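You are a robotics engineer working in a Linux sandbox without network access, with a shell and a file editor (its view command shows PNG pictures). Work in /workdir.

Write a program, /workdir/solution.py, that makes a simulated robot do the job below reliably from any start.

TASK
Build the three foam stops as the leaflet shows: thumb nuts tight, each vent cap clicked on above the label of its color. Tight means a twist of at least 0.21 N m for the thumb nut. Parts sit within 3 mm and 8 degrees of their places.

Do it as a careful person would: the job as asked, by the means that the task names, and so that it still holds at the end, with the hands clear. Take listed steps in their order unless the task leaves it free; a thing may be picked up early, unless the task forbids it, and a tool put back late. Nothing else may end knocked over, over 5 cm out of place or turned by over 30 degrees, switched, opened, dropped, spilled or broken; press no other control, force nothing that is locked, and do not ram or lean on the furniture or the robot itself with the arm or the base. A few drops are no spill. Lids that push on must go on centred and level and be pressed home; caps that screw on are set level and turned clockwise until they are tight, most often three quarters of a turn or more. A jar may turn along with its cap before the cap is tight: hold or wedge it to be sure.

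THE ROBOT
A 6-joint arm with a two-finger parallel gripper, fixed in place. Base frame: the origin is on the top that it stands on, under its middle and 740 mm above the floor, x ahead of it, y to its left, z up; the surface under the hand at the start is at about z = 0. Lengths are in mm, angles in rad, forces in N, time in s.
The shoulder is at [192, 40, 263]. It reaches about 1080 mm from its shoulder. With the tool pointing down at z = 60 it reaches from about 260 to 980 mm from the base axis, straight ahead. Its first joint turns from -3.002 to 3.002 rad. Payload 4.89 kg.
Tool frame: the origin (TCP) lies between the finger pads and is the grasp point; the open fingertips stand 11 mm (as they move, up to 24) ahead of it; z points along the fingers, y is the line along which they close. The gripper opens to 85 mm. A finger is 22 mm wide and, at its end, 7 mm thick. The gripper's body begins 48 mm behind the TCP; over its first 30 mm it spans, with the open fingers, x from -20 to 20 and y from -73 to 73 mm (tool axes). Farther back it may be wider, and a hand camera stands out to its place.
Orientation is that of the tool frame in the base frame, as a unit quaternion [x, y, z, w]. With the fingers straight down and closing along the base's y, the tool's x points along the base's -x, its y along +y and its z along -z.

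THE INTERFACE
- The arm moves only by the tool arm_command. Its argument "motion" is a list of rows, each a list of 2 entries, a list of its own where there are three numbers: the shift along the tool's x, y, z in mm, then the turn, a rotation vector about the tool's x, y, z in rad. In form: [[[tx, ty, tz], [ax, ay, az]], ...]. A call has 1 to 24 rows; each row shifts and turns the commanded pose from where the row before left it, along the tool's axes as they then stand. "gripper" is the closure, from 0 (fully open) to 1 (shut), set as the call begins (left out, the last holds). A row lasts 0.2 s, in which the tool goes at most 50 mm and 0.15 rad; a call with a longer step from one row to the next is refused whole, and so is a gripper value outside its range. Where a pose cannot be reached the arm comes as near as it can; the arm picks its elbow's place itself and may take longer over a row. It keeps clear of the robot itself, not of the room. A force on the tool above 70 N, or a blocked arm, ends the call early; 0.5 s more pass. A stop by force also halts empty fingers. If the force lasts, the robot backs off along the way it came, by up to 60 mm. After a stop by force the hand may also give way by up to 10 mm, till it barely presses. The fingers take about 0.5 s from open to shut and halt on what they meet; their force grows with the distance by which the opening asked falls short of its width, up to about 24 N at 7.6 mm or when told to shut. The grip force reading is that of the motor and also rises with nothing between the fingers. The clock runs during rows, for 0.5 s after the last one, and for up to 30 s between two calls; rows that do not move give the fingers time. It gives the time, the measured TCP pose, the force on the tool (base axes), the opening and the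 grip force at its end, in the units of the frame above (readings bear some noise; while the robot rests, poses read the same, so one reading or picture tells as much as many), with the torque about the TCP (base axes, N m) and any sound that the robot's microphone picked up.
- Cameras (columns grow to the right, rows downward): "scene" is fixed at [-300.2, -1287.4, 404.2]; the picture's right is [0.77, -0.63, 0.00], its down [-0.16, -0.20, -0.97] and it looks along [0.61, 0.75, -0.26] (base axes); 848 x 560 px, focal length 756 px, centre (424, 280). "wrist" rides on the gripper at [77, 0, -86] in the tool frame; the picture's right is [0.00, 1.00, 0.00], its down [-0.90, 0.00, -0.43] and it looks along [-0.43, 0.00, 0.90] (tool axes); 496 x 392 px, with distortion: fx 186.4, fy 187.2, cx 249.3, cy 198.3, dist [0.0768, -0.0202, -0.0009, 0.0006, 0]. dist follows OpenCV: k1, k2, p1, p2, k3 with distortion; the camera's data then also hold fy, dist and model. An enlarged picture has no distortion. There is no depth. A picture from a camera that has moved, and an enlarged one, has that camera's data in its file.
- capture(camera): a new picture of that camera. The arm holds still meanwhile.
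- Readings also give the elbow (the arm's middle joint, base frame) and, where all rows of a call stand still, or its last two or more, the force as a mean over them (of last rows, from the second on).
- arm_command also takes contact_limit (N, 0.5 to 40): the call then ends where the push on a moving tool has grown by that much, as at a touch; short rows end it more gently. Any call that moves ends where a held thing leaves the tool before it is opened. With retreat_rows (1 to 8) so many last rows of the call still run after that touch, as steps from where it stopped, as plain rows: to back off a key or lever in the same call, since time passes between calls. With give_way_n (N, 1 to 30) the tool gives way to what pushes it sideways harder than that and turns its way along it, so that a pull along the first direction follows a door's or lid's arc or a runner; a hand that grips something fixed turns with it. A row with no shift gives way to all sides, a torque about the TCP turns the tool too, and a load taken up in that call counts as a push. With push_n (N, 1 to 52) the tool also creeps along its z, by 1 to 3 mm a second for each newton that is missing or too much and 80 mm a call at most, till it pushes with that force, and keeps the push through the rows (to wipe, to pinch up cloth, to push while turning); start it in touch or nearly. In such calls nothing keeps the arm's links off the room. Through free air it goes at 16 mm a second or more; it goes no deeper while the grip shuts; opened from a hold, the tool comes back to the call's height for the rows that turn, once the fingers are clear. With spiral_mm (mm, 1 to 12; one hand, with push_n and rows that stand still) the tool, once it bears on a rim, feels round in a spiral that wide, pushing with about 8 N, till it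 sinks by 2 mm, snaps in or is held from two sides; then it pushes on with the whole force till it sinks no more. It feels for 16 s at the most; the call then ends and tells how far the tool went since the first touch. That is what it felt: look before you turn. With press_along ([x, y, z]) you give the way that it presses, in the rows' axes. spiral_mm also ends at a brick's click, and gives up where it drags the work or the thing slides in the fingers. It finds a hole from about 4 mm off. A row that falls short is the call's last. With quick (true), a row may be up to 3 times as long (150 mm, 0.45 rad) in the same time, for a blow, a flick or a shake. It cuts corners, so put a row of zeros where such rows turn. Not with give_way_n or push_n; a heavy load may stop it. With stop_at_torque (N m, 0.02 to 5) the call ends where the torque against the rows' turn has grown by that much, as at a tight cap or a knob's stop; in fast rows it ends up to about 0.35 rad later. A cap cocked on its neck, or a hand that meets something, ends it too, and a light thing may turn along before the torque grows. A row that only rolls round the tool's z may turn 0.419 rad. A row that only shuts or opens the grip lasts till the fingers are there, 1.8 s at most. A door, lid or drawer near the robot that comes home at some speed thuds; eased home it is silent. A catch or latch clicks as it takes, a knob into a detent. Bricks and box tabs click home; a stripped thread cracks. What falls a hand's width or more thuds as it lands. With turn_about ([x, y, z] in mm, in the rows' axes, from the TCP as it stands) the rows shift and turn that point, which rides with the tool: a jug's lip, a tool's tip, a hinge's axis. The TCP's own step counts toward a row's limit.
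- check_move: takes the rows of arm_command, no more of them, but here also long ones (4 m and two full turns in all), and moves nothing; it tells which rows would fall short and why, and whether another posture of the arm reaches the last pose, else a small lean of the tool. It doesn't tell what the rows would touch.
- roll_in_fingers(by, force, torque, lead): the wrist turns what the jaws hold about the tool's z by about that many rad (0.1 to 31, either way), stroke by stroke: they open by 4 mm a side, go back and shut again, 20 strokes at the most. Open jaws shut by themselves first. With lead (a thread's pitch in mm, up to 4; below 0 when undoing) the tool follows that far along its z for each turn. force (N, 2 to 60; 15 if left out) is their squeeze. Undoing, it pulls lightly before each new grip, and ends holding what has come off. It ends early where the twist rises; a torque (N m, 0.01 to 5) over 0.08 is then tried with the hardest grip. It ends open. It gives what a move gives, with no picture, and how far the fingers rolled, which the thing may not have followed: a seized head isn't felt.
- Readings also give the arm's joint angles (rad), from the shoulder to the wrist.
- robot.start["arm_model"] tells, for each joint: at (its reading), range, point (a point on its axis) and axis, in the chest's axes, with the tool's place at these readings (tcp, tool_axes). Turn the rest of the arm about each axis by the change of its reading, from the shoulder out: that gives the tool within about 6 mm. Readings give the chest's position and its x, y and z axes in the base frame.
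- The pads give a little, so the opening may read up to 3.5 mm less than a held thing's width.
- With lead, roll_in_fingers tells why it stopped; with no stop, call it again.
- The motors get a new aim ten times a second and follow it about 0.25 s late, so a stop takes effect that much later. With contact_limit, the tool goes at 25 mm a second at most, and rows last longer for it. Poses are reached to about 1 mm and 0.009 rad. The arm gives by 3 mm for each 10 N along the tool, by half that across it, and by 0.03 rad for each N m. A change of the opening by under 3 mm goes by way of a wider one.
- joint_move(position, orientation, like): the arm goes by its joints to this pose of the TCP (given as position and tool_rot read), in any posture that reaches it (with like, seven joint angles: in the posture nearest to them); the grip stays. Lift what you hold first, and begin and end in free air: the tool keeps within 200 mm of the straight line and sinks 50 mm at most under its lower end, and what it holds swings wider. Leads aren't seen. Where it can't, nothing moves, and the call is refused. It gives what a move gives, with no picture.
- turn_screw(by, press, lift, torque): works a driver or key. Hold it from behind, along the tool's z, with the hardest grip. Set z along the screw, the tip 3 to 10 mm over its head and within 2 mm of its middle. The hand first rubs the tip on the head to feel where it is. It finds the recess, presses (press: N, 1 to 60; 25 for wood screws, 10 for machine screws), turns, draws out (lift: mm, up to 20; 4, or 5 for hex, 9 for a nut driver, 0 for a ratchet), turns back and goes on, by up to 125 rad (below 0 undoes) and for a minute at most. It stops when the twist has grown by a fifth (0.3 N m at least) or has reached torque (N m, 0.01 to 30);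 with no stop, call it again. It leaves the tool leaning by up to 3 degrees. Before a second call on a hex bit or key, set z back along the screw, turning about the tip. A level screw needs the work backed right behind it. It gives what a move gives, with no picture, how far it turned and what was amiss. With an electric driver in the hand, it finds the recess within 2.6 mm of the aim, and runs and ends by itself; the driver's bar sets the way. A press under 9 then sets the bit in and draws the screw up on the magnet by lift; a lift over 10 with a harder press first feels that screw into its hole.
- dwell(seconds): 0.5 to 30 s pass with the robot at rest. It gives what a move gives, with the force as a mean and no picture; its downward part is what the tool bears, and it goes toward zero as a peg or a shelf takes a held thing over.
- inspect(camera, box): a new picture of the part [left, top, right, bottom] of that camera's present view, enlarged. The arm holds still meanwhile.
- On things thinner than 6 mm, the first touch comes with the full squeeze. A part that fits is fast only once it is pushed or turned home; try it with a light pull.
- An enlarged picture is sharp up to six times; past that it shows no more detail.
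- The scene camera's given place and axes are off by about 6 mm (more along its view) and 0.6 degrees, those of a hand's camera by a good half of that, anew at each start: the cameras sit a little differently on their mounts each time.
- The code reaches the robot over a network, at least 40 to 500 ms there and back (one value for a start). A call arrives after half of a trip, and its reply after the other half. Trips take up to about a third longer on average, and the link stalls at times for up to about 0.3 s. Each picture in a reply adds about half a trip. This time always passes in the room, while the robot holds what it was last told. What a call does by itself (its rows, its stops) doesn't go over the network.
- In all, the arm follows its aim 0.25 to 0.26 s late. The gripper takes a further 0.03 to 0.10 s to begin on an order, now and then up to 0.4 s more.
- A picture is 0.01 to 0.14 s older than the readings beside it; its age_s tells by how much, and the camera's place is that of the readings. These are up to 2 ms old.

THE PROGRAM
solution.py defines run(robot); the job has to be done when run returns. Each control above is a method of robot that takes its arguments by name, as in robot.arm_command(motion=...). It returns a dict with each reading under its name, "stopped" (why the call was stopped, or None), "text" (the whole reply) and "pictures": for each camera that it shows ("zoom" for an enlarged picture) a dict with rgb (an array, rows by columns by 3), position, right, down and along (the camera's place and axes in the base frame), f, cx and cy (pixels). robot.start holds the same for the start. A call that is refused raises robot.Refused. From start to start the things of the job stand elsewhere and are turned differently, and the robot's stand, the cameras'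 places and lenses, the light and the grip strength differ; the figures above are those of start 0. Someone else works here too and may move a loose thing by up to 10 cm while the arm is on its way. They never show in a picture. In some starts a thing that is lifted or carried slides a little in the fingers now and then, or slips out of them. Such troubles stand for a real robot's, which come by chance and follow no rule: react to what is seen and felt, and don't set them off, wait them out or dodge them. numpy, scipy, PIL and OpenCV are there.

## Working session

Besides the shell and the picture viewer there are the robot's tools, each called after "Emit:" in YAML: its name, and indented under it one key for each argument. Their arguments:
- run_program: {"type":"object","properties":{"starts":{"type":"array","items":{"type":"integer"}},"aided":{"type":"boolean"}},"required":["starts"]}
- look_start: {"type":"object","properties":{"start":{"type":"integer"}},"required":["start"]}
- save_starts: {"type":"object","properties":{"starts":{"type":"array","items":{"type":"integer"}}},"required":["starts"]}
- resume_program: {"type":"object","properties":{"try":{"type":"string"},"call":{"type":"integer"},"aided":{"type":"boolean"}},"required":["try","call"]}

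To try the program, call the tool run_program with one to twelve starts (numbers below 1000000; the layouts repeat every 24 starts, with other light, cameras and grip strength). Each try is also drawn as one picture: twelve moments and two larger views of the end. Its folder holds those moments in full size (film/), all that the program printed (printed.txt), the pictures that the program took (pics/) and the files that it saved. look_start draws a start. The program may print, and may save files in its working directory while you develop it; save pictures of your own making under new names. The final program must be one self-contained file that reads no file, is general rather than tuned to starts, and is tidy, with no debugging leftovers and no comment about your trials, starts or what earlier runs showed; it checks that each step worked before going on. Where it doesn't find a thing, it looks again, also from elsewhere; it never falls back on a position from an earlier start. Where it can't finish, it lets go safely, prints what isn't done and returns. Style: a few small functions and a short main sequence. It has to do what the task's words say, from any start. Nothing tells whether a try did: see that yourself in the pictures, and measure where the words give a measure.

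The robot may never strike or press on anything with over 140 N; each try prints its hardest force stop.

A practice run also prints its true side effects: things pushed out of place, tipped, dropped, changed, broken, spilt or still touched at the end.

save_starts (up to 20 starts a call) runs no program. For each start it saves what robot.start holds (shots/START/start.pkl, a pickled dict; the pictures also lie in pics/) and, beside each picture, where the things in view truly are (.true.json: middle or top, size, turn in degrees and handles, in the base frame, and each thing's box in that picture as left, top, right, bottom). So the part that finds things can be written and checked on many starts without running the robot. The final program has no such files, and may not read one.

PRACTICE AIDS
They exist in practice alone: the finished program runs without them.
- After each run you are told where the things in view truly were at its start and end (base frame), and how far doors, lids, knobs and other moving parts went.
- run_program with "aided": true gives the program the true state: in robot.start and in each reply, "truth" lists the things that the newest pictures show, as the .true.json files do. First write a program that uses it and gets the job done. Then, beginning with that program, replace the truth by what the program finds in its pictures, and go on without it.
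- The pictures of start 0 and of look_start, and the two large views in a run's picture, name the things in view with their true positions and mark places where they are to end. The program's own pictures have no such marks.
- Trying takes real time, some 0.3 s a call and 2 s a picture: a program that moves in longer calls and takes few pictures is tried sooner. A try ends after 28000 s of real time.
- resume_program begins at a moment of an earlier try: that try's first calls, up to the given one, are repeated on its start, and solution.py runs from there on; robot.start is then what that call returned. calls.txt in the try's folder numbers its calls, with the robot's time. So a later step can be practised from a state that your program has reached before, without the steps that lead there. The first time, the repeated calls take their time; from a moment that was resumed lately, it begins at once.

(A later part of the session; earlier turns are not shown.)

```bash
cd /workdir && cat src/10_view.py src/20_plate.py src/30_parts.py
```

```text
# ---------------------------------------------------------------- pictures

class View:
    """A picture and its camera."""

    def __init__(self, picture):
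        self.rgb = picture["rgb"]
        self.size = np.array(self.rgb.shape[1::-1])
        self.focal = np.array([picture["f"], picture.get("fy", picture["f"])])
        self.middle = np.array([picture["cx"], picture["cy"]])
        self.dist = np.array(picture.get("dist", np.zeros(5)), float)
        axes = Rot.from_matrix(np.column_stack([picture[k] for k in ("right", "down", "along")])).as_matrix()
        self.eye, self.axes = self.given = np.array(picture["position"], float), axes

    def remount(self, mount):
        """Corrects the given place: a shift and a turn (mrad) on the mount, and a shift in the base frame."""
        eye, axes = self.given
        self.eye, self.axes = eye + axes @ mount[:3] + mount[6:], axes @ Rot.from_rotvec(mount[3:6] / 1000).as_matrix()
        return self

    def pixel(self, points):
        local = (points - self.eye) @ self.axes
        depth = np.maximum(local[..., 2], 1e-3)
        x, y = local[..., 0] / depth, local[..., 1] / depth
        k1, k2, p1, p2, _ = self.dist
        r2 = np.minimum(x * x + y * y, 3.5)
        gain = 1 + k1 * r2 + k2 * r2 * r2
        bent = [x * gain + 2 * p1 * x * y + p2 * (r2 + 2 * x * x), y * gain + 2 * p2 * x * y + p1 * (r2 + 2 * y * y)]
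        return np.stack(bent, -1) * self.focal + self.middle

    def at_height(self, pixels, z):
        """Where the rays through these pixels meet the level z."""
        flat = ((np.array(pixels, float) - self.middle) / self.focal).reshape(-1, 1, 2)
        flat = cv2.undistortPoints(flat, np.eye(3), self.dist)[:, 0]
        rays = np.column_stack([flat, np.ones(len(flat))]) @ self.axes.T
        return self.eye + rays * ((z - self.eye[2]) / np.minimum(rays[:, 2:], -1e-6))

    def read(self, image, points, outside=0.0):
        """The image's values where the points show."""
        return sample(image, self.pixel(points), outside)

    def shows(self, points):
        """Which points are in the picture and not behind the open hand."""
        local = (points - self.eye) @ self.axes
        x, y = np.moveaxis(local[..., :2] / np.maximum(local[..., 2:], 1e-3), -1, 0)
        inside = np.all(abs(self.pixel(points) - self.size / 2) < self.size / 2 - 1, -1)
        return inside & ((y < 0.16) | ((abs(x) < 0.34) & (y < 0.7)))

    @cached_property
    def shades(self):
        """For each shade, an image that steps up by about one onto a thing of that shade."""
        rgb = cv2.GaussianBlur(self.rgb / np.float32(255), (0, 0), 0.6)
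        hue, sat, val = cv2.split(cv2.cvtColor(rgb, cv2.COLOR_RGB2HSV))
        warmth = np.log((rgb[..., 0] + 0.02) / (rgb[..., 1] + 0.02))
        strong, table = (sat > 0.5) & (val > 0.13), (sat > 0.27) & (val > 0.1) & (hue > 148) & (hue < 205)
        usual_val, usual_warmth = (np.median(image[table | ~table.any()]) for image in (val, warmth))
        clear = (warmth < 0.08) & (val > 0.6 * usual_val) & ((sat < 0.3) | table)
        dark = 2 * np.log(usual_val / np.maximum(val, 0.04))
        grey = np.clip(2 - abs(warmth - 0.05) / 0.2, 0, 1.2)
        return {"table": (sat > 0.12) & (val > 0.08) & (hue > 140) & (hue < 210),
                "red": strong & ((hue < 14) | (hue > 340)),
                "orange": strong & (hue >= 18) & (hue < 38) & (val > 0.3),
                "yellow": (strong | (val > 0.85)) & (hue >= 34) & (hue < 80),
                "brass": ((sat > 0.5) | (val > 0.85)) & (val > 0.06) & (hue >= 32) & (hue < 105),
                "dark": dark, "grey": grey * (val < 1.5 * usual_val), "metal": np.maximum(dark, grey),
                "wood": (sat > 0.45) & (hue > 12) & (hue < 38) & (val < 1.5 * usual_val),
                "green": (sat > 0.4) & (val > 0.13) & (hue > 85) & (hue < 145),
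                "glass": np.maximum((warmth - usual_warmth) / 0.11, -0.5) * clear}


def sample(image, pixels, outside=0.0):
    rows_columns = [pixels[..., 1] - 0.5, pixels[..., 0] - 0.5]
    return ndimage.map_coordinates(image.astype(np.float32), rows_columns, order=1, cval=outside)


def find_edges(view, image, points, outward, span):
    """Where the image falls most steeply within the span of each point, and by how much it falls there."""
    offsets = np.linspace(-span, span, 41)
    profiles = view.read(image, points[:, None] + outward[:, None] * offsets[:, None], np.nan)
    fall = np.nan_to_num(-ndimage.gaussian_filter1d(profiles, 1.5, axis=1, order=1))
    peak = fall.argmax(1)[:, None]
    weights = np.maximum(fall - 0.5 * fall.max(1, keepdims=True), 0) * (abs(np.arange(41) - peak) < 10) + 1e-12
    clear = (fall * (abs(offsets - offsets[peak]) < 1.6)).sum(1) * (abs(peak[:, 0] - 20) < 19)
    return points + outward * ((weights * offsets).sum(1) / weights.sum(1))[:, None], clear


def level_grid(middle, half, step, z):
    ticks = np.arange(-half, half + step / 2, step)
    x, y = np.meshgrid(middle[0] + ticks, middle[1] + ticks, indexing="ij")
    return np.stack([x, y, np.full_like(x, z)], -1)


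# ---------------------------------------------------------------- the base plate

@dataclass
class Plate:
    middle: np.ndarray      # of the middle label
    yaw: float              # of the row; the rods stand to its left
    colours: tuple

    def point(self, along, across, z=0.0):
        """A place by the plate's own axes; z counts from the table."""
        return self.middle + along * flat(self.yaw) + across * flat(self.yaw + np.pi / 2) + (z - LABEL_Z) * UP

    def rod(self, station):
        return self.point((station - 1) * PITCH, LABEL_TO_ROD)

    def covers(self, points):
        along, across = ((points - self.middle) @ flat(self.yaw + turn) for turn in (0, np.pi / 2))
        return (abs(along) < 160) & (across > -20) & (across < 98)

    def label_edges(self):
        """Points on the labels' edges and their outward directions."""
        length, width = LABEL_SIZE
        rim = [(t * length, s * width / 2, s * np.pi / 2) for s in (-1, 1) for t in np.linspace(-0.42, 0.42, 10)]
        rim += [(s * length / 2, t * width, np.arccos(s)) for s in (-1, 1) for t in np.linspace(-0.35, 0.35, 8)]
        along, across, angle = np.array([(a + k * PITCH, b, c) for k in (-1, 0, 1) for a, b, c in rim]).T
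        return self.point(along[:, None], across[:, None], LABEL_Z), flat(self.yaw + angle)


def spot_plate(views, middle, half, step):
    """The place where three labels in a row show best, and its score from 0 to 1."""
    grid = level_grid(middle, half, step, LABEL_Z)
    maps = {c: np.max([view.read(view.shades[c], grid) for view in views], 0) for c in LABEL_COLOURS + ("table",)}
    size, best = len(grid), (-1.0, None)
    for degrees in np.arange(0, 360, step / 2):
        turn = cv2.getRotationMatrix2D((size / 2 - 0.5,) * 2, -degrees, 1)
        turned = {c: cv2.warpAffine(image, turn, (size, size)) for c, image in maps.items()}

        def cover(colour, along, across, length, width):
            mean = cv2.blur(turned[colour], (int(width / step) | 1, int(length / step) | 1))
            return np.roll(mean, (-round(along / step), -round(across / step)), (0, 1))
        label = {(c, k): np.clip(2 * cover(c, k * PITCH, 0, *LABEL_SIZE) - 2 * cover(c, k * PITCH, 0, 100, 70), 0, 1) ** 0.5
                 for c in LABEL_COLOURS for k in (-1, 0, 1)}
        bare = cover("table", 0, -50, 280, 40) - cover("table", 0, 50, 280, 60)
        for order in permutations(LABEL_COLOURS):
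            score = (sum(label[c, k - 1] for k, c in enumerate(order)) + bare) / 4
            if score.max() > best[0]:
                along, across = (np.array(np.unravel_index(score.argmax(), score.shape)) - (size - 1) / 2) * step
                plate = Plate(grid.mean((0, 1)), np.radians(degrees), order)
                best = (score.max(), Plate(plate.point(along, across, LABEL_Z), plate.yaw, order))
    return best


def calibrate(views, tcps, plate):
    """Fits the plate's place and the hand camera's mount to the labels' edges; also gives the share that fits."""
    lever = np.vstack([np.hstack([view.given[1], np.eye(3)]) for view in views])
    shift = np.linalg.lstsq(lever, np.ravel([tcp - view.given[0] for view, tcp in zip(views, tcps)]), rcond=None)[0][3:]
    vivid = [np.ptp(view.rgb, axis=2) for view in views]

    def model(x):
        for view in views:
            view.remount(np.r_[x[4:], shift])
        return Plate(x[:3], x[3] / 100, plate.colours)

    x = np.r_[plate.middle, plate.yaw * 100, np.zeros(6)]
    for span in (9, 7, 5, 3, 2.5):
        points, outward = model(x).label_edges()
        edges = []
        for view, image in zip(views, vivid):
            found, clear = find_edges(view, image, points, outward, span)
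            edges.append((view, unit(np.cross(found - view.eye, np.cross(outward, UP))) @ view.axes, clear > 20))

        def misses(x):
            rim = model(x).label_edges()[0]
            return np.concatenate([(planes * ((rim - view.eye) @ view.axes)).sum(1)[clear] for view, planes, clear in edges])
        x = least_squares(lambda x: np.r_[misses(x), x[4:] / 30], x, loss="cauchy", f_scale=span / 8).x
    return model(x), np.r_[x[4:], shift], np.sum(abs(misses(x)) < 0.6) / (len(points) * len(views))


# ---------------------------------------------------------------- the parts

@dataclass(frozen=True)
class Kind:
    name: str
    shade: str              # what sets it off in a picture
    profile: tuple          # its corners (radius, height), from the foot up
    seat: float             # its foot over the table, once it is put on
    tips: float             # the fingertips over its foot, as it is held
    lean: float = 0.0       # the best lean of the hand
    rest: float = 0.0       # its foot over the table, as it lies ready

    @property
    def radius(self):
        return max(radius for radius, _ in self.profile)

    @property
    def height(self):
        return self.profile[-1][1]

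    @property
    def reversible(self):
        return self.profile[0][0] == self.profile[-1][0]


SEAL = Kind("seal", "dark", ((24.8, 0), (25.3, 2.5), (24.8, 5)), 38, -5, 0.5, 15)
FLOAT = Kind("float", "yellow", ((11.5, 0), (14, 2.5), (14, 33.5), (11.5, 36)), 50, 14, 0.5)
TUBE = Kind("sight tube", "glass", ((23, 0), (23, 80)), 43, 60)
HEAD = Kind("head", "metal", ((18, 0), (25.3, 8), (25.3, 22)), 115, 9.5)
NUT = Kind("thumb nut", "brass", ((7.5, 0), (14.2, 3.5), (14.2, 12.5)), 142.6, 2)
CAPS = {colour: Kind(f"{colour} vent cap", colour, ((9, 0), (9, 14), (6.5, 19)), 156.5, 4) for colour in LABEL_COLOURS}
ACROSS, ANY_WAY = np.array([1, 1, 0, 0, 0, 0]), np.ones(6)


@dataclass(eq=False)
class Part:
    kind: Kind
    middle: np.ndarray      # or an array of places to try
    axis: np.ndarray        # from its foot to its top
    known: bool = False     # whether its posture is sure

    @classmethod
    def standing(cls, kind, foot):
        return cls(kind, foot + kind.height / 2 * UP, UP, True)

    @property
    def foot(self):
        return self.middle - self.kind.height / 2 * self.axis

    @property
    def extent(self):
        """How far it spreads from its middle, across the table."""
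        return self.kind.radius if abs(self.axis[2]) > 0.9 else np.hypot(self.kind.radius, self.kind.height / 2)

    def lowest(self):
        return min(self.foot[2] + height * self.axis[2] - radius * gap(self.axis, 0) for radius, height in self.kind.profile)

    def box(self, margin):
        reach = np.array([self.extent + margin] * 2 + [self.middle[2] - self.lowest()])
        return self.middle + reach * list(product((-1, 1), repeat=3))

    def outline(self, eye):
        """Points on its silhouette, and the outward directions there."""
        kind, eye = self.kind, (eye - self.middle)[..., None, :]
        aside = unit(np.cross(self.axis, eye) + 1e-9)
        toward = np.cross(aside, self.axis)
        radii, heights = (np.array(kind.profile) - [0, kind.height / 2]).T
        corners = np.r_[radii, -radii] + 1j * np.r_[heights, heights]
        turns, hand = np.linspace(-1.44, 1.44, 12).repeat(2)[:, None], (-1) ** np.arange(24)
        out = np.cos(turns) * toward + np.sin(turns) * aside
        seen_from = (out * eye).sum(-1) + 1j * (eye @ self.axis)
        touch = corners[(np.angle(1 - corners / seen_from[..., None]) * hand[:, None]).argmin(-1)]
        normal = (seen_from - touch) / abs(seen_from - touch) * 1j * hand
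        rim, rim_out = (c.real[..., None] * out + c.imag[..., None] * self.axis for c in (touch, normal))
        levels = np.linspace(*heights[radii == kind.radius][[0, -1]], int(kind.height / 12) + 3)[1:-1].repeat(2)[:, None]
        near = np.minimum(kind.radius / (toward * eye).sum(-1, keepdims=True), 1)
        side = near * toward + np.sqrt(1 - near ** 2) * hand[:len(levels), None] * aside
        points = np.concatenate([rim, kind.radius * side + levels * self.axis], -2)
        return self.middle[..., None, :] + points, np.concatenate([rim_out, side], -2)


def postures(kind, count):
    """The ways in which such a part can come to rest over the origin; a seal often leans on something."""
    turns = np.arange(count) * 2 * np.pi / count
    if kind == SEAL:
        return [Part(kind, z * UP, UP) for z in (2.5, 9, 17.5)] + [Part(kind, 14 * UP, unit(UP + flat(turn) / 2)) for turn in turns]
    level = [Part(kind, kind.height / 2 * UP, axis) for axis in ([UP] if kind.reversible else [UP, -UP])]
    return level + [Part(kind, kind.radius * UP, flat(turn / 2 if kind.reversible else turn)) for turn in turns]


def likeness(view, part):
    """How well the part shows at each of its places, from 0 to 1; NaN where the view can't tell."""
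    points, outward = part.outline(view.eye)
    middles, image = part.middle[..., None, :], view.shades[part.kind.shade]
    pixel = np.linalg.norm(middles - view.eye, axis=-1) / view.focal[0]
    step = outward * np.maximum(1.1 * pixel, 1.5)[..., None]
    shown = view.shows(points + step)
    steps = np.clip(view.read(image, points - step) - view.read(image, points + step), 0, 1)
    score = (steps * shown).sum(-1) / np.maximum(shown.sum(-1), 0.85 * shown.shape[-1])
    if part.kind == SEAL:       # lighter within
        score *= np.clip(view.read(image, points - 3 * outward) - view.read(image, (points + middles) / 2), 0, 1).mean(-1)
    if part.kind == HEAD:
        score *= np.clip(view.read(view.shades["grey"], (points + middles) / 2), 0, 1).mean(-1)
    if part.kind == NUT and part.axis[2] > 0.9:     # evenly lit on top, unlike an acorn nut
        top = view.read(view.rgb[..., 0], middles + 6 * UP + 9 * flat(np.arange(8) * np.pi / 4))
        score /= 1 + (6 * top.std(-1) / (top.mean(-1) + 8)) ** 2
    return np.where((shown.mean(-1) > 0.7) & (pixel[..., 0] < 4.2), score, np.nan)


def rating(views, part):
    """The part's likeness in the few views that show it best."""
    best = -np.sort([-likeness(view, part) for view in views], 0)[:4]
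    return np.nansum(best, 0) / (np.isfinite(best).sum(0) * 0.9 + 0.1 * len(best))


def spot_parts(views, model, ground):
    """The parts like this model that show over these places, with their ratings."""
    middles, images = ground + model.middle, [np.float32(view.shades[model.kind.shade]) for view in views]
    images = [image - cv2.blur(image, (71, 71)) for image in images]
    for shift in 22 * flat(np.arange(3) * 2.1) if model.kind == SEAL else [0]:
        shown = [view.shows(middles + shift) for view in views]
        votes = sum(seen & (view.read(image, middles + shift) > 0.45) for view, image, seen in zip(views, images, shown))
        middles = middles[votes > 0.22 * sum(shown)]
    scores, found = rating(views, replace(model, middle=middles)), []
    while len(found) < 6 and scores.max(initial=0) > 0.3:
        near = level_grid(middles[scores.argmax()], 3, 1, middles[scores.argmax(), 2]).reshape(-1, 3)
        fine = rating(views, replace(model, middle=near))
        found.append((fine.max(), replace(model, middle=near[fine > fine.max() - 0.02].mean(0))))
        scores[gap(middles, found[-1][1].middle) < 1.8 * model.kind.radius] = 0
    return found


def fit_part(views, part, free):
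    """Shifts and tilts the part, in the free ones of six ways, till its silhouettes fit; also tells how well they do."""
    for span in (8, 6, 4, 2.5):
        ways, offsets, count = [], [], 0
        for view in views:
            points, outward = part.outline(view.eye)
            found, clear = find_edges(view, view.shades[part.kind.shade], points, outward, span)
            ways.append(np.hstack([outward, np.cross(points - part.middle, outward) / 25])[clear > 0.3] * free)
            offsets.append(((found - points) * outward).sum(1)[clear > 0.3])
            count += len(points)
        ways, offsets = np.vstack(ways), np.concatenate(offsets)
        fit = least_squares(lambda x: np.r_[ways @ x - offsets, x / 20], np.zeros(6), loss="cauchy", f_scale=span / 5)
        part = replace(part, middle=part.middle + fit.x[:3], axis=Rot.from_rotvec(fit.x[3:] / 25).apply(part.axis))
    return part, np.exp(-fit.fun[:-6] ** 2).sum() / count


def find_posture(views, part, floor):
    """How a part lies that is somewhere near this one, over a floor of that height; also how well that fits."""
    guesses = [replace(model, middle=model.middle + [*part.middle[:2], floor]) for model in postures(part.kind, 8)]
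    fits = [fit_part(views, guess, ANY_WAY) for guess in [part] + guesses]
    close = [(part, quality) for part, quality in fits if quality > max(other for _, other in fits) - 0.12]
    part, quality = max(close, key=lambda fit: fit[1] - abs(fit[0].lowest() - floor) / 20)
    if part.kind.reversible and part.axis[2] < 0:
        part.axis = -part.axis
    if part.kind != SEAL and not 0.35 < abs(part.axis[2]) < 0.94:
        part.axis = unit(part.axis * ([1, 1, 0] if abs(part.axis[2]) < 0.5 else UP))
    if part.lowest() < floor + 2.5:
        part.middle = part.middle + (floor - part.lowest()) * UP
    return part, quality
```

```bash
cd /workdir && cat src/40_eyes.py src/50_bench.py src/55_plan.py
```

```text
# ---------------------------------------------------------------- looking

LOOKOUTS = (    # the camera's place along and across the plate, its height, its heading from the plate's row, its lean
    (0, -120, 380, 1.6, 0.45), (260, -140, 430, 1.9, 0.45), (400, -100, 430, -1.4, 0.0), (280, 150, 430, 1.4, 0.0),
    (240, 120, 430, 0.3, 0.45), (220, 310, 430, -1.7, 0.45), (0, 190, 380, -2.6, 0.2), (-220, 310, 430, -1.4, 0.45),
    (-320, 180, 430, -2.6, 0.0), (-400, 300, 430, 2.1, 0.0), (-280, 150, 430, 1.7, 0.0), (-260, -140, 430, 1.2, 0.45))


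class Eyes:
    """Takes pictures with the hand camera."""

    def __init__(self, arm):
        self.arm, self.mount = arm, np.zeros(9)
        self.lens = arm.robot.start["pictures"]["wrist"]
        self.held = arm.axes.T @ View(self.lens).axes

    def wide(self):
        return View(self.arm.robot.capture(camera="wrist")["pictures"]["wrist"]).remount(self.mount)

    def close(self, points):
        """An enlarged picture that holds these points."""
        view = View(self.lens)
        view.given = self.arm.tcp + self.arm.axes @ CAMERA, self.arm.axes @ self.held
        pixels = view.remount(self.mount).pixel(points)
        low, high = pixels.min(0), pixels.max(0)
        half = view.size / 2 * np.clip(((high - low + 16) / view.size).max(), 1 / 5, 1)
        middle = np.clip((low + high) / 2, half, view.size - half)
        reply = self.arm.robot.inspect(camera="wrist", box=np.r_[middle - half, middle + half].tolist())
        return View(reply["pictures"]["zoom"]).remount(self.mount)

    def stand(self, eye, heading, lean):
        """Brings the open hand's camera as near to this place and heading as the arm reaches; tells whether it could."""
        outward = unit((eye - SHOULDER) * [1, 1, 0])
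        changes = product(range(-400, 301, 25), np.arange(-1.5, 1.6, 0.25))
        for slide, swing in sorted(changes, key=lambda change: abs(change[0]) / 200 + abs(change[1])):
            axes = orientation(heading + swing, lean)
            tcp = eye + slide * outward - axes @ CAMERA
            if gap(tcp, SHOULDER) > 300 and all(self.arm.fits(tcp + shift * outward, axes) for shift in (-25, 25)):
                with suppress(Setback):
                    self.arm.travel(tcp, axes, gripper=0.0)
                    return True
                break
        return False

    def round_about(self, part):
        """Enlarged pictures of the part from several sides."""
        bearing, views = np.arctan2(*(part.middle - SHOULDER)[1::-1]), []
        for heading in bearing + np.array([1.2, np.pi, -1.2]):
            if self.stand(part.middle * [1, 1, 0] + 160 * flat(heading) + max(290, part.middle[2] + 190) * UP, heading, 0.3):
                views.append(self.close(part.box(25)))
        return views


def find_plate(eyes):
    """Finds the plate in the first pictures, and makes sure from above; looks from elsewhere if need be."""
    views = [View(picture) for picture in eyes.arm.robot.start["pictures"].values()]
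    bearing = np.arctan2(*(eyes.arm.tcp - SHOULDER)[1::-1])
    for swing in (0, 0.6, -0.6, 1.2, -1.2):
        if swing:
            eyes.stand(SHOULDER + 450 * flat(bearing + swing) + 220 * UP, bearing + swing + np.pi, 0.0)
            views = [eyes.wide(), View(eyes.arm.robot.capture(camera="scene")["pictures"]["scene"])]
        score, plate = spot_plate(views, SHOULDER, 1000, 7)
        if score > 0.5:
            eyes.stand(plate.point(0, -70, 380), plate.yaw + np.pi / 2, CAMERA_PITCH)
            score, plate = spot_plate([eyes.wide()], plate.middle, 260, 2)
            if score > 0.7:
                return plate
    raise Unfinished("the plate with its three labels was not found")


def tour(eyes, plate, aside=0.0):
    """Stands the camera at places all round the plate, one after the other."""
    for along, across, z, heading, lean in LOOKOUTS:
        if eyes.stand(plate.point(along * (1 + aside), across + 100 * aside, z), plate.yaw + heading + aside, lean):
            yield eyes.wide()


def measure_plate(eyes, plate):
    """Calibrates on the labels during two tours; gives the plate's exact place and the tours' views."""
    rim, wides, closes, tcps = plate.label_edges()[0], [], [], []
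    for view in chain(tour(eyes, plate), tour(eyes, plate, 0.3)):
        wides.append(view)
        if view.shows(rim).mean() > 0.6:
            closes.append(eyes.close(rim))
            tcps.append(eyes.arm.tcp)
    for across in (0, -6, 6) if len(closes) > 3 else ():
        exact, eyes.mount, share = calibrate(closes, tcps, replace(plate, middle=plate.point(0, across, LABEL_Z)))
        if share > 0.6:
            return exact, [view.remount(eyes.mount) for view in wides]
    raise Unfinished("the plate's place could not be measured")


# ---------------------------------------------------------------- what stands where

class Bench:
    """Knows the loose parts, what is built, and all else on the table as upright posts (x, y, radius, top)."""

    def __init__(self, eyes, plate, views):
        self.eyes, self.arm, self.plate, self.first_views = eyes, eyes.arm, plate, views
        self.built, self.loose, self.mistaken, self.homes = [[], [], []], [], [], []
        self.grip, self.failed_axes = None, []
        self.survey(views)
        self.homes = list(self.loose)

    def steps(self):
        """The parts in the leaflet's order, with their stations."""
        rounds = [[kind] * 3 for kind in (SEAL, FLOAT, TUBE, HEAD, NUT)] + [[CAPS[colour] for colour in self.plate.colours]]
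        return [(kind, station) for kinds in rounds for station, kind in enumerate(kinds)]

    def missing(self):
        return [(kind, station) for kind, station in self.steps() if kind not in self.built[station]]

    def floor(self, places):
        return LABEL_Z * self.plate.covers(places)

    def survey(self, views):
        """Keeps the parts that still show where they were, seeks the rest, and maps all else."""
        along, across = np.mgrid[-640:641:4, -320:481:4]
        ground = self.plate.point(along[..., None], across[..., None])
        shown = [view.shows(ground) for view in views]
        bare, wood = (sum(seen & (view.read(view.shades[shade], ground) > 0.5) for view, seen in zip(views, shown))
                      for shade in ("table", "wood"))
        if not bare.any():
            raise Unfinished("the table does not show in the pictures")
        table = cv2.fillConvexPoly(np.zeros(bare.shape, np.uint8), cv2.convexHull(np.argwhere(bare.T)), 1) > 0
        self.loose = [part for part in self.loose if part.known and rating(views, part) > 0.35]
        for kind in (TUBE, FLOAT, HEAD, SEAL, *CAPS.values(), NUT):
            self.add_parts(views, kind, ground[table] + self.floor(ground[table])[:, None] * UP)
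        self.add_clutter(ground, table & (bare == 0), wood / np.maximum(sum(shown), 1))
        roomy = (4 * ndimage.distance_transform_edt(np.pad(table, 1))[1:-1, 1:-1] > 80) & (abs(gap(ground, SHOULDER) - 580) < 180)
        self.inland = ground[::8, ::8][(roomy & (ground[..., 0] > 160))[::8, ::8]]

    def add_parts(self, views, kind, ground):
        """At first the parts stand ready; later they may lie in any way, but not where something else showed before."""
        first = views is self.first_views
        wanted = sum(other == kind for other, _ in self.missing()) - sum(part.kind == kind for part in self.loose)
        models = [Part.standing(kind, kind.rest * UP)] if first else postures(kind, 8)
        found = [pair for model in models if wanted for pair in spot_parts(views, model, ground)]
        for score, part in sorted(found, key=lambda pair: -pair[0]):
            taken = any(gap(part.middle, other.middle) < 0.7 * (kind.radius + other.kind.radius) for other in self.loose)
            mistaken, at_home = (any(other.kind == kind and gap(part.middle, other.middle) < 15 for other in others)
                                 for others in (self.mistaken, self.homes))
            new = first or at_home or rating(self.first_views, part) < score - 0.2
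            if wanted and score > (0.6 if first else 0.45) and new and not taken and not mistaken:
                self.loose.append(part)
                wanted -= 1

    def add_clutter(self, ground, covered, wood):
        """Whatever else hides the table counts as the taller the wider it is, but for the plate and the seals' rail."""
        plate = self.plate.covers(ground)
        for part in self.loose:
            covered &= (gap(ground, part.middle) > part.extent + 14) | (part.kind == SEAL and part.known)
        depth = 4 * ndimage.distance_transform_edt(ndimage.binary_opening(covered & ~plate, np.ones((3, 3))))
        patches, count = ndimage.label(depth)
        rail = (patches > 0) & (ndimage.mean(wood, patches, range(count + 1))[patches] > 0.3)
        tops = np.select([plate, rail, depth > 0], [LABEL_Z, np.where(depth > 20, SEAL.rest, 1), np.minimum(50 + 1.4 * depth, 240)])
        chosen = (tops > 0) & (~ndimage.binary_erosion(tops > 0) | ((np.indices(tops.shape) % 4).sum(0) == 0))
        x1, x2, y1, y2, top = STAND
        self.fixed = np.vstack([np.column_stack([ground[chosen][:, :2], np.full(chosen.sum(), 2), tops[chosen]]),
                                [[x, y, 15, top] for x in np.linspace(x1, x2 - 15, 12) for y in np.linspace(y1 + 15, y2 - 15, 24)]])
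        self.arm.tall = self.fixed[self.fixed[:, 3] > 150]

    def posts(self, but_part=None, but_station=None):
        posts = [[*part.middle[:2], part.extent, part.box(0)[:, 2].max()] for part in self.loose if part is not but_part]
        for station, kinds in enumerate(self.built):
            if station != but_station:
                rod = self.plate.rod(station)
                shapes = [(5, ROD_TOP), (19, SPIGOT_TOP), (28, SEAL.seat)] + [(kind.radius, kind.seat + kind.height) for kind in kinds]
                posts += [[*rod[:2], radius, top] for radius, top in shapes]
                posts += [[*(rod + 40 * flat(self.plate.yaw + turn))[:2], 12, 28] for turn in (1.1, 2.05)]    # hose barbs
        return np.vstack([self.fixed, *posts])

    def free_places(self, kind):
        """Where to set such a part down: a seal on its rail, others where there is most room."""
        if kind == SEAL:
            return [home.foot for home in self.homes if home.kind == SEAL and all(gap(home.foot, part.foot) > 45 for part in self.loose)]
        posts = self.posts()
        room = (cdist(self.inland[:, :2], posts[:, :2]) - posts[:, 2]).min(1)
        return self.inland[np.argsort(-room)[:9:4]]


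# ---------------------------------------------------------------- choosing how to hold a part

HEADINGS = np.radians(np.arange(0, 360, 7.5))


@dataclass(frozen=True)
class Grip:
    kind: Kind
    middle: np.ndarray      # of the part, in the tool's frame
    lean: float             # of the hand, at which the part is upright


def usual_grip(kind, lean):
    """The grip on a part that stands ready: by the lower corner of the fingertips."""
    beside_corner = 11 * max(1 - lean / 0.85, 0) * np.cos(lean)
    from_corner = np.array([beside_corner, 0, kind.height / 2 - kind.tips]) @ orientation(0.0, lean)
    return Grip(kind, np.array([-11, 0, finger_reach(2 * kind.radius)]) + from_corner, lean)


@cache
def low_grip(kind, lean, stances):
    """The surest grip whose fingertips clear the floor at each stance (the hand's lean, the middle's height)."""
    x, back = np.mgrid[-20:21, -30:20:0.5].reshape(2, -1)
    wide = [height - kind.height / 2 for radius, height in kind.profile if radius == kind.radius]
    line = np.linspace(wide[0], wide[-1], 40)[:, None]
    on_pad = (abs(x + line * np.sin(lean)) < 10) & (abs(back + line * np.cos(lean) - 11) < 10.5)
    worth = np.minimum(on_pad.mean(0) * (wide[-1] - wide[0] + 4), 14) - np.hypot(x, back - 6) / 10
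    for tilt, height in stances:
        worth[height - 11 * abs(np.sin(tilt)) - x * np.sin(tilt) - back * np.cos(tilt) < 1] = -np.inf
    best = worth.argmax()
    return Grip(kind, np.array([x[best], 0, finger_reach(2 * kind.radius) - back[best]]), lean) if worth[best] > 2.5 else None


def shortfall(grip):
    """How far over its seat a part must be let go, lest the hand meet the rod's tip."""
    points = (hand_points(2 * grip.kind.radius) - grip.middle) @ orientation(0.0, grip.lean).T
    over_rod = points[gap(points, 0) < 7.5][:, 2].min(initial=ROD_TOP) + grip.kind.height / 2
    return max(ROD_TOP + 2 - grip.kind.seat - over_rod, 0)


def best_axes(bench, grip, middle, lean, posts, headings=HEADINGS):
    """The least awkward of these headings for holding the part at this place: its cost, and the tool's axes."""
    hand = hand_points(2 * grip.kind.radius + GAPE)
    near = posts[gap(posts[:, :3], middle) - posts[:, 2] < 220]
    choices = [(np.inf, None)]
    for heading in headings:
        axes = orientation(heading, lean)
        tcp = middle - axes @ grip.middle
        low, high = posture(tcp, axes), posture(np.r_[tcp[:2], max(CARRY_Z, CARRY_FOOT + tcp[2] - middle[2] + grip.kind.height / 2)], axes)
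        if low and high:
            (strain, balls), points = low, tcp + hand @ axes.T
            by_hand = min(clearance(points[points[:, 2] < near[:, 3].max(initial=0) + 20], 0, near), points[hand[:, 2] < -45, 2].min())
            by_links = min(clearance(balls[:, :3], balls[:, 3], posts[posts[:, 3] > 20]), (balls[:, 2] - balls[:, 3]).min())
            strain += 20 * sum(np.linalg.norm(turn_between(axes, other)) < 0.25 for other in bench.failed_axes)
            choices.append((strain + max(12 - by_hand, 0) ** 2 / 6 + max(30 - by_links, 0) ** 2 / 20, axes))
    return min(choices, key=cost_of)


def cost_of(choice):
    return choice[0]


def plan_fitting(bench, parts, station):
    """The easiest of these parts, the grip on it, and the tool's axes for picking it up and for putting it on."""
    kind, best = parts[0].kind, (HOPELESS, None)
    seat = Part.standing(kind, bench.plate.rod(station) + kind.seat * UP)
    for lean in sorted((0.0, 0.15, 0.3, 0.4, 0.5, 0.6, 0.7, 0.8, 0.9), key=lambda lean: abs(lean - kind.lean)):
        grip = usual_grip(kind, lean)
        cost = 10 * abs(lean - kind.lean) + shortfall(grip) * (1.0 if kind == SEAL else 0.1)
        if cost < best[0]:
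            put_cost, put_axes = best_axes(bench, grip, seat.middle, lean, bench.posts(but_station=station))
            for part in parts:
                pick_cost, pick_axes = best_axes(bench, grip, part.middle, lean, bench.posts(but_part=part))
                best = min(best, (cost + pick_cost + put_cost, (part, grip, pick_axes, put_axes)), key=cost_of)
    return best[1]


def plan_resting(bench, grip, lean):
    """Where and how to set the held part down with the hand at this lean: the cost, its middle, the tool's axes."""
    height, posts = resting_height(grip.kind, grip.lean - lean), bench.posts()
    choices = [(*best_axes(bench, grip, place + height * UP, lean, posts, HEADINGS[::2]), place + height * UP) for place in bench.free_places(grip.kind)]
    return min(choices + [(np.inf, None, None)], key=cost_of)


def resting_height(kind, tilt):
    return kind.height / 2 if abs(np.cos(tilt)) > 0.7 else kind.radius


def plan_righting(bench, part):
    """The grip on a fallen part, the tool's axes for picking it up, and the lean at which to set it down.

    It is set down upright if that can be done in one go; else on its side, or at least where there is more room."""
    kind, posts, picks = part.kind, bench.posts(but_part=part), []
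    toward = np.arctan2(part.axis[1], part.axis[0])
    for headings in [HEADINGS] if abs(part.axis[2]) > 0.996 else [[toward], [toward + np.pi]]:
        for lean in (0.0, 0.3, -0.3, 0.5, -0.5, -0.6, -0.7, 0.7, 0.85, 0.95, 1.05):
            along = part.axis @ orientation(headings[0], lean)
            upright = np.arctan2(along[0], -along[2])
            upright = wrap(2 * upright) / 2 if kind.reversible else upright
            for tilt in [0] if kind == SEAL else np.pi / 2 * np.array([0, 1, -1, 2]):
                down = wrap(upright - tilt)
                stances = (lean, part.middle[2] - part.lowest()), (down, resting_height(kind, tilt) + kind.rest)
                grip = -0.75 < down < 1.1 and low_grip(kind, upright, stances)
                if grip:
                    cost, axes = best_axes(bench, grip, part.middle, lean, posts, headings)
                    picks.append((cost + 20 * abs(tilt) + 3 * (lean ** 2 + down ** 2), grip, axes, down))
    best = (HOPELESS, None)
    for cost, grip, axes, down in sorted(picks, key=cost_of):
        if cost < best[0]:
            best = min(best, (cost + plan_resting(bench, grip, down)[0], (grip, axes, down)), key=cost_of)
    return best[1]
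```

```bash
cd /workdir && cat src/60_build.py; cat dev/trace.py dev/dig.sh dev/build.sh dev/hook.py
```

```text
# ---------------------------------------------------------------- handling a part

def holding(bench):
    return bench.grip is not None and -4 < bench.arm.opening - 2 * bench.grip.kind.radius < 2


def pick(bench, part, grip, axes):
    """Grips the part, after a last close look if it stands ready."""
    arm, kind = bench.arm, part.kind
    goal = part.middle - axes @ grip.middle
    hover = (part.box(0)[:, 2].max() + 15 - (goal + hand_points(2 * kind.radius) @ axes.T)[:, 2].min()) * UP
    arm.travel(goal + hover + 25 * UP, axes, gripper=closure(2 * kind.radius + GAPE))
    bench.loose.remove(part)
    if part.known:
        part, quality = fit_part([bench.eyes.close(part.box(12))], part, ACROSS)
        if quality < 0.5:
            raise Setback("it is not where it was")
        goal = part.middle - axes @ grip.middle
    arm.line(goal + hover, axes)
    if arm.feel(goal, axes, 6):
        arm.settle(goal, axes)
    if arm.tcp[2] > goal[2] + 4:
        raise Setback("the fingers met something beside it")
    arm.grip(0)
    bench.grip = replace(grip, middle=(part.middle - arm.tcp) @ axes * [1, 0, 1])
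    if not holding(bench):
        raise Setback("the fingers missed it")


def carry(bench, middle, axes):
    """Brings the held part's middle to this place, passing over the rods."""
    goal, kind = middle - axes @ bench.grip.middle, bench.grip.kind
    bench.arm.travel(goal, axes, height=CARRY_FOOT + kind.height / 2 + max(-(turn @ bench.grip.middle)[2] for turn in (axes, bench.arm.axes)))
    if not holding(bench):
        raise Setback("it slipped out of the fingers")
    return goal


def let_go(bench):
    """Opens the fingers a little and lifts the hand clear."""
    arm, bench.grip = bench.arm, None
    arm.grip(arm.opening + 12)
    arm.line(np.r_[arm.aim[:2], max(arm.aim[2], CARRY_Z)])


def set_down(bench, lean):
    """Sets the held part down on a free place, with the hand at this lean."""
    grip = bench.grip
    _, axes, middle = plan_resting(bench, grip, lean)
    if axes is None:
        raise Setback("there is no room to set it down")
    goal = carry(bench, middle + 30 * UP, axes)
    if bench.arm.line(goal - 18 * UP, axes, contact_limit=4):
        bench.arm.follow([(goal - depth * UP, axes) for depth in range(20, 35)], contact_limit=3)
    let_go(bench)
    bench.loose.append(Part(grip.kind, middle, axes @ orientation(0.0, grip.lean)[2]))


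def sink(bench, goal, axes, slack):
    """Lowers the tool to about the goal; where the held part bears on something before, feels round for the hole."""
    arm = bench.arm
    for spiral in (4, 7, None):
        arm.feel(np.r_[arm.aim[:2], goal[2]], axes, 12)
        if not holding(bench):
            raise Setback("it slipped out of the fingers")
        if arm.tcp[2] < goal[2] + slack:
            return
        if spiral and arm.push(10, spiral_mm=spiral):
            arm.line(np.r_[goal[:2], arm.tcp[2] + 3], axes)
    raise Setback("it did not go all the way on")


def put_on(bench, station, axes):
    """Carries the held part to its rod, lowers it till it bears on its seat, and lets it go."""
    arm, kind = bench.arm, bench.grip.kind
    over = carry(bench, Part.standing(kind, bench.plate.rod(station) + (ROD_TOP + 6) * UP).middle, axes)
    arm.settle(over, axes)
    base, seat = over - (ROD_TOP + 6) * UP, kind.seat + max(shortfall(bench.grip), -kind.tips)
    if kind in (SEAL, TUBE) and seat < SPIGOT_TOP:
        sink(bench, base + (SPIGOT_TOP + 5) * UP, axes, 8)
        arm.settle(base + (SPIGOT_TOP + 5) * UP, axes)
    sink(bench, base + (seat - 2) * UP, axes, 5.5)
    if kind in CAPS.values():
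        arm.push(15)
    let_go(bench)


def widest_stroke(arm, tcp):
    """The tool's axes at the start of the widest turn that it can make here, pointing down, and that turn."""
    headings = wrist_and_azimuth(tcp, orientation(0.0, 0.0))[1] + np.pi + np.arange(2.6, -2.7, -0.2)
    stretches, _ = ndimage.label([arm.fits(tcp, orientation(heading, 0.0)) for heading in headings])
    lengths = np.bincount(stretches, minlength=2)[1:]
    if lengths.max() < 5:
        raise Unfinished("the hand has no room to turn a thumb nut")
    headings = headings[stretches == lengths.argmax() + 1]
    return orientation(headings[0], 0.0), np.ptp(headings)


def twist_home(arm, stroke):
    """Twists in ever longer jerks, which slipping fingers pass on best; gives the most that the wrist felt."""
    jerks, felt = 0.1 * 1.25 ** np.arange(11), 0.0
    for jerk in jerks[np.cumsum(jerks) < stroke]:
        if felt < FIRM:
            arm.roll(jerk)
            felt = max(felt, arm.reply["wrist_torque"][2])
    return felt


def tighten(bench, station):
    """Runs the nut down stroke by stroke, and twists it till it was felt firm once or tight twice."""
    arm, goal = bench.arm, bench.plate.rod(station) + (NUT_TIPS + finger_reach(2 * NUT.radius)) * UP
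    axes, stroke = widest_stroke(arm, goal)
    arm.travel(goal + 30 * UP, axes, gripper=closure(2 * NUT.radius + 12))
    start, down, proofs = arm.reply["joint angles"][-1], False, 0
    for _ in range(int(50 / stroke) + 8):
        if not (arm.feel(goal, axes, 8) and arm.settle(goal, axes)):
            raise Setback("the fingers met something beside it")
        arm.grip(0)
        if abs(arm.opening - 2 * NUT.radius) > 4:
            raise Setback("the fingers missed it")
        if down:
            felt = twist_home(arm, stroke)
            down, proofs = felt > TIGHT / 2, proofs + (felt > TIGHT) + (felt >= FIRM)
        else:
            down = not arm.roll(stroke, lead=THREAD, stop_at_torque=TIGHT / 2)
        if proofs >= 2:
            return let_go(bench)
        arm.grip(2 * NUT.radius + 12)
        arm.roll(start - arm.reply["joint angles"][-1])
    raise Setback("it did not come tight")


def click(bench, station, kind):
    """Presses a cap home with the shut fingertips."""
    arm, grip = bench.arm, Grip(kind, np.array([0, 0, finger_reach(0) + kind.height / 2]), 0.0)
    cap = Part.standing(kind, bench.plate.rod(station) + kind.seat * UP)
    axes = best_axes(bench, grip, cap.middle, 0.0, bench.posts(but_station=station))[1]
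    if axes is None:
        raise Unfinished("the hand can't get over a vent cap")
    goal = cap.middle - axes @ grip.middle
    arm.travel(goal + 15 * UP, axes, gripper=1.0)
    if not arm.line(goal - 4 * UP, axes, contact_limit=5):
        arm.push(25)
    arm.line(goal + 25 * UP, axes)
    if not arm.snapped:
        raise Setback("it did not click")


# ---------------------------------------------------------------- the steps

def examine(bench, part):
    """Takes a close look at a part whose posture is in doubt, and stands it up if need be."""
    kind, views = part.kind, bench.eyes.round_about(part)
    bench.loose.remove(part)
    seen, quality = find_posture(views, part, bench.floor(part.middle)) if views else (None, 0)
    if quality < 0.45:
        return bench.mistaken.append(part)
    bench.loose.append(seen)
    seen.known = seen.axis[2] > 0.99 and (kind != SEAL or abs(seen.foot[2] - SEAL.rest) < 3)
    if seen.known:
        seen.axis = UP
    else:
        right(bench, seen)


def right(bench, part):
    plan = plan_righting(bench, part)
    if plan is None:
        raise Unfinished(f"a {part.kind.name} lies where the hand can't get at it")
    grip, axes, lean = plan
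    part.known = False
    pick(bench, part, grip, axes)
    set_down(bench, lean)


def fit(bench, kind, station):
    """Takes such a part, standing it up first if it has fallen, and puts it on."""
    for _ in range(8):
        parts = sorted((part for part in bench.loose if part.kind == kind), key=lambda part: part.known)
        if not parts:
            raise Setback("none was found")
        plan = parts[0].known and plan_fitting(bench, parts, station)
        if plan:
            part, grip, pick_axes, put_axes = plan
            pick(bench, part, grip, pick_axes)
            return put_on(bench, station, put_axes)
        (right if parts[0].known else examine)(bench, parts[0])
    raise Setback("it would not stand up")


def look_at_rod(bench, kind, station):
    """Such a part as it shows on this rod, on its seat or a little above; None if none does."""
    seat = Part.standing(kind, bench.plate.rod(station) + kind.seat * UP)
    views = bench.eyes.round_about(seat)
    fits = [fit_part(views, replace(seat, middle=seat.middle + rise * UP), ANY_WAY) for rise in (0, 6, 12) if views]
    seen, quality = max(fits, key=lambda fit: fit[1], default=(seat, 0))
    if quality > 0.35 and gap(seen.middle, seat.middle) < 15 and seen.foot[2] > kind.seat - 5:
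        return replace(seen, known=False)


def put_on_again(bench, part, station):
    """Grips a part that hangs on its rod above the seat, and lowers it anew."""
    grip = usual_grip(part.kind, part.kind.lean)
    axes = best_axes(bench, grip, part.middle, grip.lean, bench.posts(but_station=station))[1]
    if axes is None:
        raise Unfinished(f"a {part.kind.name} hangs on its rod where the hand can't get at it")
    bench.loose.append(part)
    pick(bench, part, grip, axes)
    put_on(bench, station, axes)


def recover(bench, kind, station):
    """Frees the hand after a setback; tells whether the part is on its rod all the same."""
    arm = bench.arm
    middle = arm.tcp + arm.axes @ bench.grip.middle if bench.grip else SHOULDER
    over_rod = gap(middle, bench.plate.rod(station)) < 20
    threaded = over_rod and middle[2] - kind.height / 2 < ROD_TOP - 3
    if holding(bench) and not threaded:
        with suppress(Setback):
            return set_down(bench, np.clip(bench.grip.lean, -0.7, 1.05))
        arm.line(arm.aim * [1, 1, 0], contact_limit=4)
    let_go(bench)
    seen = over_rod and look_at_rod(bench, kind, station)
    if seen and seen.middle[2] - kind.height / 2 > kind.seat + 3 and kind not in CAPS.values():
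        put_on_again(bench, seen, station)
    return bool(seen) or threaded


def do_step(bench, kind, station):
    bench.arm.snapped, bench.failed_axes, on = False, [], False
    for attempt in range(ATTEMPTS):
        try:
            if not on:
                fit(bench, kind, station)
                on = True
            if kind == NUT:
                tighten(bench, station)
            if kind in CAPS.values() and not bench.arm.snapped:
                click(bench, station, kind)
            return bench.built[station].append(kind)
        except Setback as setback:
            print(f"{kind.name}, foam stop {station + 1}: {setback}")
            bench.failed_axes.append(bench.arm.axes)
            with suppress(Setback):
                on = recover(bench, kind, station) or on
            if not on:
                bench.survey(list(tour(bench.eyes, bench.plate, 0.1 * (attempt % 3))))
    raise Unfinished(f"a {kind.name} could not be put on")


def run(robot):
    eyes, bench = Eyes(Arm(robot)), None
    try:
        bench = Bench(eyes, *measure_plate(eyes, find_plate(eyes)))
        for kind, station in bench.steps():
            do_step(bench, kind, station)
        print("The three foam stops are built.")
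    except Unfinished as reason:
        left = [f"{kind.name} on foam stop {station + 1}" for kind, station in bench.missing()] if bench else ["everything"]
        print(f"Stopped: {reason}. Not done: {', '.join(left)}.")
    with suppress(Setback):
        eyes.arm.line(np.r_[eyes.arm.aim[:2], max(eyes.arm.aim[2], 300)])
def near(part,far=60):
    c=[t for t in SPY.truth if t['name']==_N.get(part.kind.name,part.kind.name)]
    if not c: return '-'
    t=min(c,key=lambda t:np.linalg.norm(np.array(t['centre'])-part.middle)); d=np.array(t['centre'])-part.middle
    return f"true-est {np.round(d,1)} tilt {t['tilt']}" if np.linalg.norm(d)<far else '-'
def hl(a): return np.degrees(heading_and_lean(a)).round()
B=[None]
after(None,'calibrate',lambda r,*a:(log('plate',r[0].middle,np.degrees(r[0].yaw),r[1],r[2]),keep('cal',middle=r[0].middle,yaw=r[0].yaw,colours=r[0].colours,mount=r[1])))
def _sv(r,b,v):
    B[0]=b; log('survey',len(v),'views',len(b.loose),'of',len(b.missing()),[(p.kind.name,p.middle.round().tolist(),p.axis.round(1).tolist()) for p in b.loose if not p.known])
    keep('survey',fixed=b.fixed,n=len(v))
after(Bench,'survey',_sv)
after(None,'plan_fitting',lambda r,b,ps,s:log('==',ps[0].kind.name,s,*([r[0].middle,hl(r[2]),hl(r[3]),'short',float(shortfall(r[1]))] if r else ['NOTE no plan'])))
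after(None,'plan_righting',lambda r,b,p:log('   NOTE right',p.kind.name,p.middle,p.axis*10,*([r[0].middle,'upright at',float(np.degrees(r[0].lean)),hl(r[1]),'down',float(np.degrees(r[2]))] if r else ['no plan'])))
after(None,'find_posture',lambda r,v,p,f:(log('   NOTE posture',p.kind.name,len(v),r[0].middle,r[0].axis*10,float(r[1]),near(r[0])),keep('posture',kind=p.kind.name,middle=p.middle,axis=p.axis,n=len(v))))
def _fp(r,v,p,f):
    LASTQ.append(r)
    if f is ACROSS: log('   fit',r[0].middle-p.middle,float(r[1]),near(r[0])); keep('fit',kind=p.kind.name,middle=p.middle)
after(None,'fit_part',_fp)
after(None,'pick',lambda r,b,p,g,a:log('   held',b.grip.middle-g.middle,'opening',b.arm.opening))
after(None,'sink',lambda r,b,g,a,s:log('   sink over',float(b.arm.tcp[2]-g[2]),'in hand',near(Part(b.grip.kind,b.arm.tcp+b.arm.axes@b.grip.middle,UP))))
after(Arm,'push',lambda r,arm,*a,**k:log('   push',a,k,arm.tcp))
def nutyaw(arm):
    t=[t['yaw'] for t in SPY.truth if t['name']=='thumb nut' and gap(np.array(t['centre']),arm.tcp)<5 and t['centre'][2]>130]
    return t[0] if t else np.nan
Y0=[0]
def past(arm): return float(np.degrees(wrap(np.radians(Y0[0]-nutyaw(arm)))))
def _ws(r,arm,tcp): Y0[0]=nutyaw(arm); log('   stroke',float(r[1]))
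after(None,'widest_stroke',_ws)
def _th(r,arm,s):
    log('   TWIST',float(r),'past',past(arm),'gf',arm.reply['grasp_force'])
    if STRIP and not STRIPPED and arm.reply['grasp_force']>40 and r>FIRM and np.isfinite(past(arm)):
        STRIPPED.append(1)
        for i in range(STRIP): arm.roll(0.41); log('   TWIST strip',arm.reply['wrist_torque'][2],past(arm))
STRIPPED=[]
after(None,'twist_home',_th)
_lg=let_go
def let_go(b):
    if b.grip: 
        p=Part(b.grip.kind,b.arm.tcp+b.arm.axes@b.grip.middle,UP); n=near(p)
        if p.middle[2]<60 and min(gap(p.middle,b.plate.rod(s)) for s in range(3))>20: log('   NOTE letting go',n)
    _lg(b)
after(None,'set_down',lambda r,b,l:log('   NOTE set down',b.loose[-1].middle,b.loose[-1].axis*10))
LASTQ=[]
def _la(r,b,k,s):
    seat=Part.standing(k,b.plate.rod(s)+k.seat*UP); q=max(LASTQ[-3:],key=lambda x:x[1])
    log('   NOTE look_at_rod',k.name,bool(r),q[0].middle-seat.middle,float(q[1]),near(seat,40)); keep('rod',kind=k.name,station=s)
after(None,'look_at_rod',_la)
after(None,'click',lambda r,*a:log('   NOTE clicked'))
for _n in ('put_on','tighten','fit','carry','recover'): after(None,_n,lambda *a:None)
# injected troubles: DROPS={key: {(kind name, station): (share of route, extra lean) or slide mm or 'look'}}
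_put=put_on
def put_on(bench,station,axes):
    kind=bench.grip.kind
    d=DROPS.get(KEY[0],{}).pop((kind.name.split()[-1],station),None)
    if isinstance(d,tuple):
        arm=bench.arm; goal=bench.plate.rod(station)+230*UP
        poses=route((arm.aim,arm.aim_axes),(goal,axes),230,False); n=max(1,int(len(poses)*d[0]))
        arm.follow(poses[:n]); h,l=heading_and_lean(arm.aim_axes); a=orientation(h,l+d[1])
        if d[1] and arm.fits(arm.aim,a): arm.line(arm.aim,a)
        arm.grip(85); arm.grip(0); log('   NOTE injected drop',kind.name,arm.tcp); raise Setback('injected drop')
    if isinstance(d,int):
        log('   NOTE injected slide',kind.name,d); bench.grip=replace(bench.grip,middle=bench.grip.middle+d*UP@axes)
    if d=='rod':
        arm=bench.arm; over=carry(bench,Part.standing(kind,bench.plate.rod(station)+(ROD_TOP+6)*UP).middle,axes)
        arm.line(over+[1.5,1,0]); arm.grip(85); arm.grip(0); log('   NOTE injected drop on rod',kind.name); raise Setback('injected drop')
    _put(bench,station,axes)
    if d=='look':
        look_at_rod(bench,kind,station)
        if station==0: look_at_rod(bench,kind,1)
KEY=[None]
_run=spied(run)
def run(robot):
    KEY[0]=int(robot.start['truth'][0]['centre'][0]) if 'truth' in robot.start else None
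    _run(robot)
#!/bin/bash
# digest of a run's trace
grep -e SETBACK -e survey -e '!' -e Trace -e Error -e NOTE -e TWIST /workdir/runs/$1/out.txt | grep -v -e 'arm_command mean force: [^|]*$' -e 'changed by as much' -e 'heard: snap' -e "torque grew" -e 'joints allow' -e '! arm_command \(mean[^|]*|\)\?stops so far' | sed 's/out of reach, approached as far as the arm can: row [0-9]* //; s/mean force: [^|]*|//; s/; the commanded pose.*//; s/arm_command //; s/  */ /g' | cut -c1-150
#!/bin/bash
cd /workdir
if [ -z "$1" ]; then cat src/*.py > solution.py; else (cat src/*.py dev/hook.py; echo "$2"; cat $1) > solution.py; fi
python -c "exec(open('/workdir/solution.py').read())" && wc -l solution.py

import pickle, time, traceback
_PLAIN=('stops so far','mean force','clock','position','tool_rot','ft_force','wrist_torque','opening','grasp_force','joint','elbow','chest','picture','zoom','wrist:','scene:','truth')
class Spy:
    """dev: logs every call"""
    def __init__(s,robot): s.r=robot; s.start=robot.start; s.Refused=robot.Refused; s.L=[('start',{},robot.start)]; s.out=[]; s.clock=0; s.truth=[]; s.notes=[]
    def __getattr__(s,name):
        def call(**kw):
            r=getattr(s.r,name)(**kw); s.L.append((name,kw,r)); s.clock=r.get('clock',s.clock) or s.clock
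            s.truth=r.get('truth') or s.truth
            if name not in ('capture','inspect'):
                odd=[l[:150] for l in r['text'].splitlines() if not l.startswith(_PLAIN)]
                if odd: log('   !',name,'|'.join(odd),np.array(r.get('ft_force',0)))
            return r
        return call
    def save(s):
        pickle.dump(s.L,open('log.pkl','wb')); pickle.dump(s.notes,open('notes.pkl','wb')); open('out.txt','w').write('\n'.join(s.out)+'\n')
SPY=None
def log(*a):
    np.set_printoptions(precision=1,suppress=True,linewidth=250)
    SPY.out.append(f'[{len(SPY.L)-1} {SPY.clock:.0f}s] '+' '.join(f'{x:.2f}' if isinstance(x,float) else str(x) for x in a))
def keep(tag,**kw): SPY.notes.append((tag,len(SPY.L)-1,kw))
def spied(main):
    def run(robot):
        global SPY; SPY=Spy(robot)
        try: main(SPY)
        except Exception: log(traceback.format_exc()); print('CRASH')
        finally: SPY.save()
    return run
def after(owner,name,fn):
    ns=globals() if owner is None else None
    old=ns[name] if ns else getattr(owner,name)
    def new(*a,**k):
        try: r=old(*a,**k)
        except Exception as e:
            if type(e).__name__ in ('Setback','Unfinished') and not hasattr(e,'logged'): e.logged=1; log('   SETBACK',name,e)
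            raise
        fn(r,*a,**k); return r
    if ns: ns[name]=new
    else: setattr(owner,name,new)
_N={'seal':'chamber seal','head':'chamber head'}
def true_near(kind,foot):
    c=[t for t in SPY.truth if t['name']==_N.get(kind.name,kind.name)]
    if not c: return '-'
    t=min(c,key=lambda t:np.linalg.norm(np.array(t['centre'])-foot-kind.height/2*UP))
    d=np.array(t['centre'])-foot-kind.height/2*UP
    return f"true-est {np.round(d,1)} tilt {t['tilt']}" if np.linalg.norm(d)<130 else '-'
```

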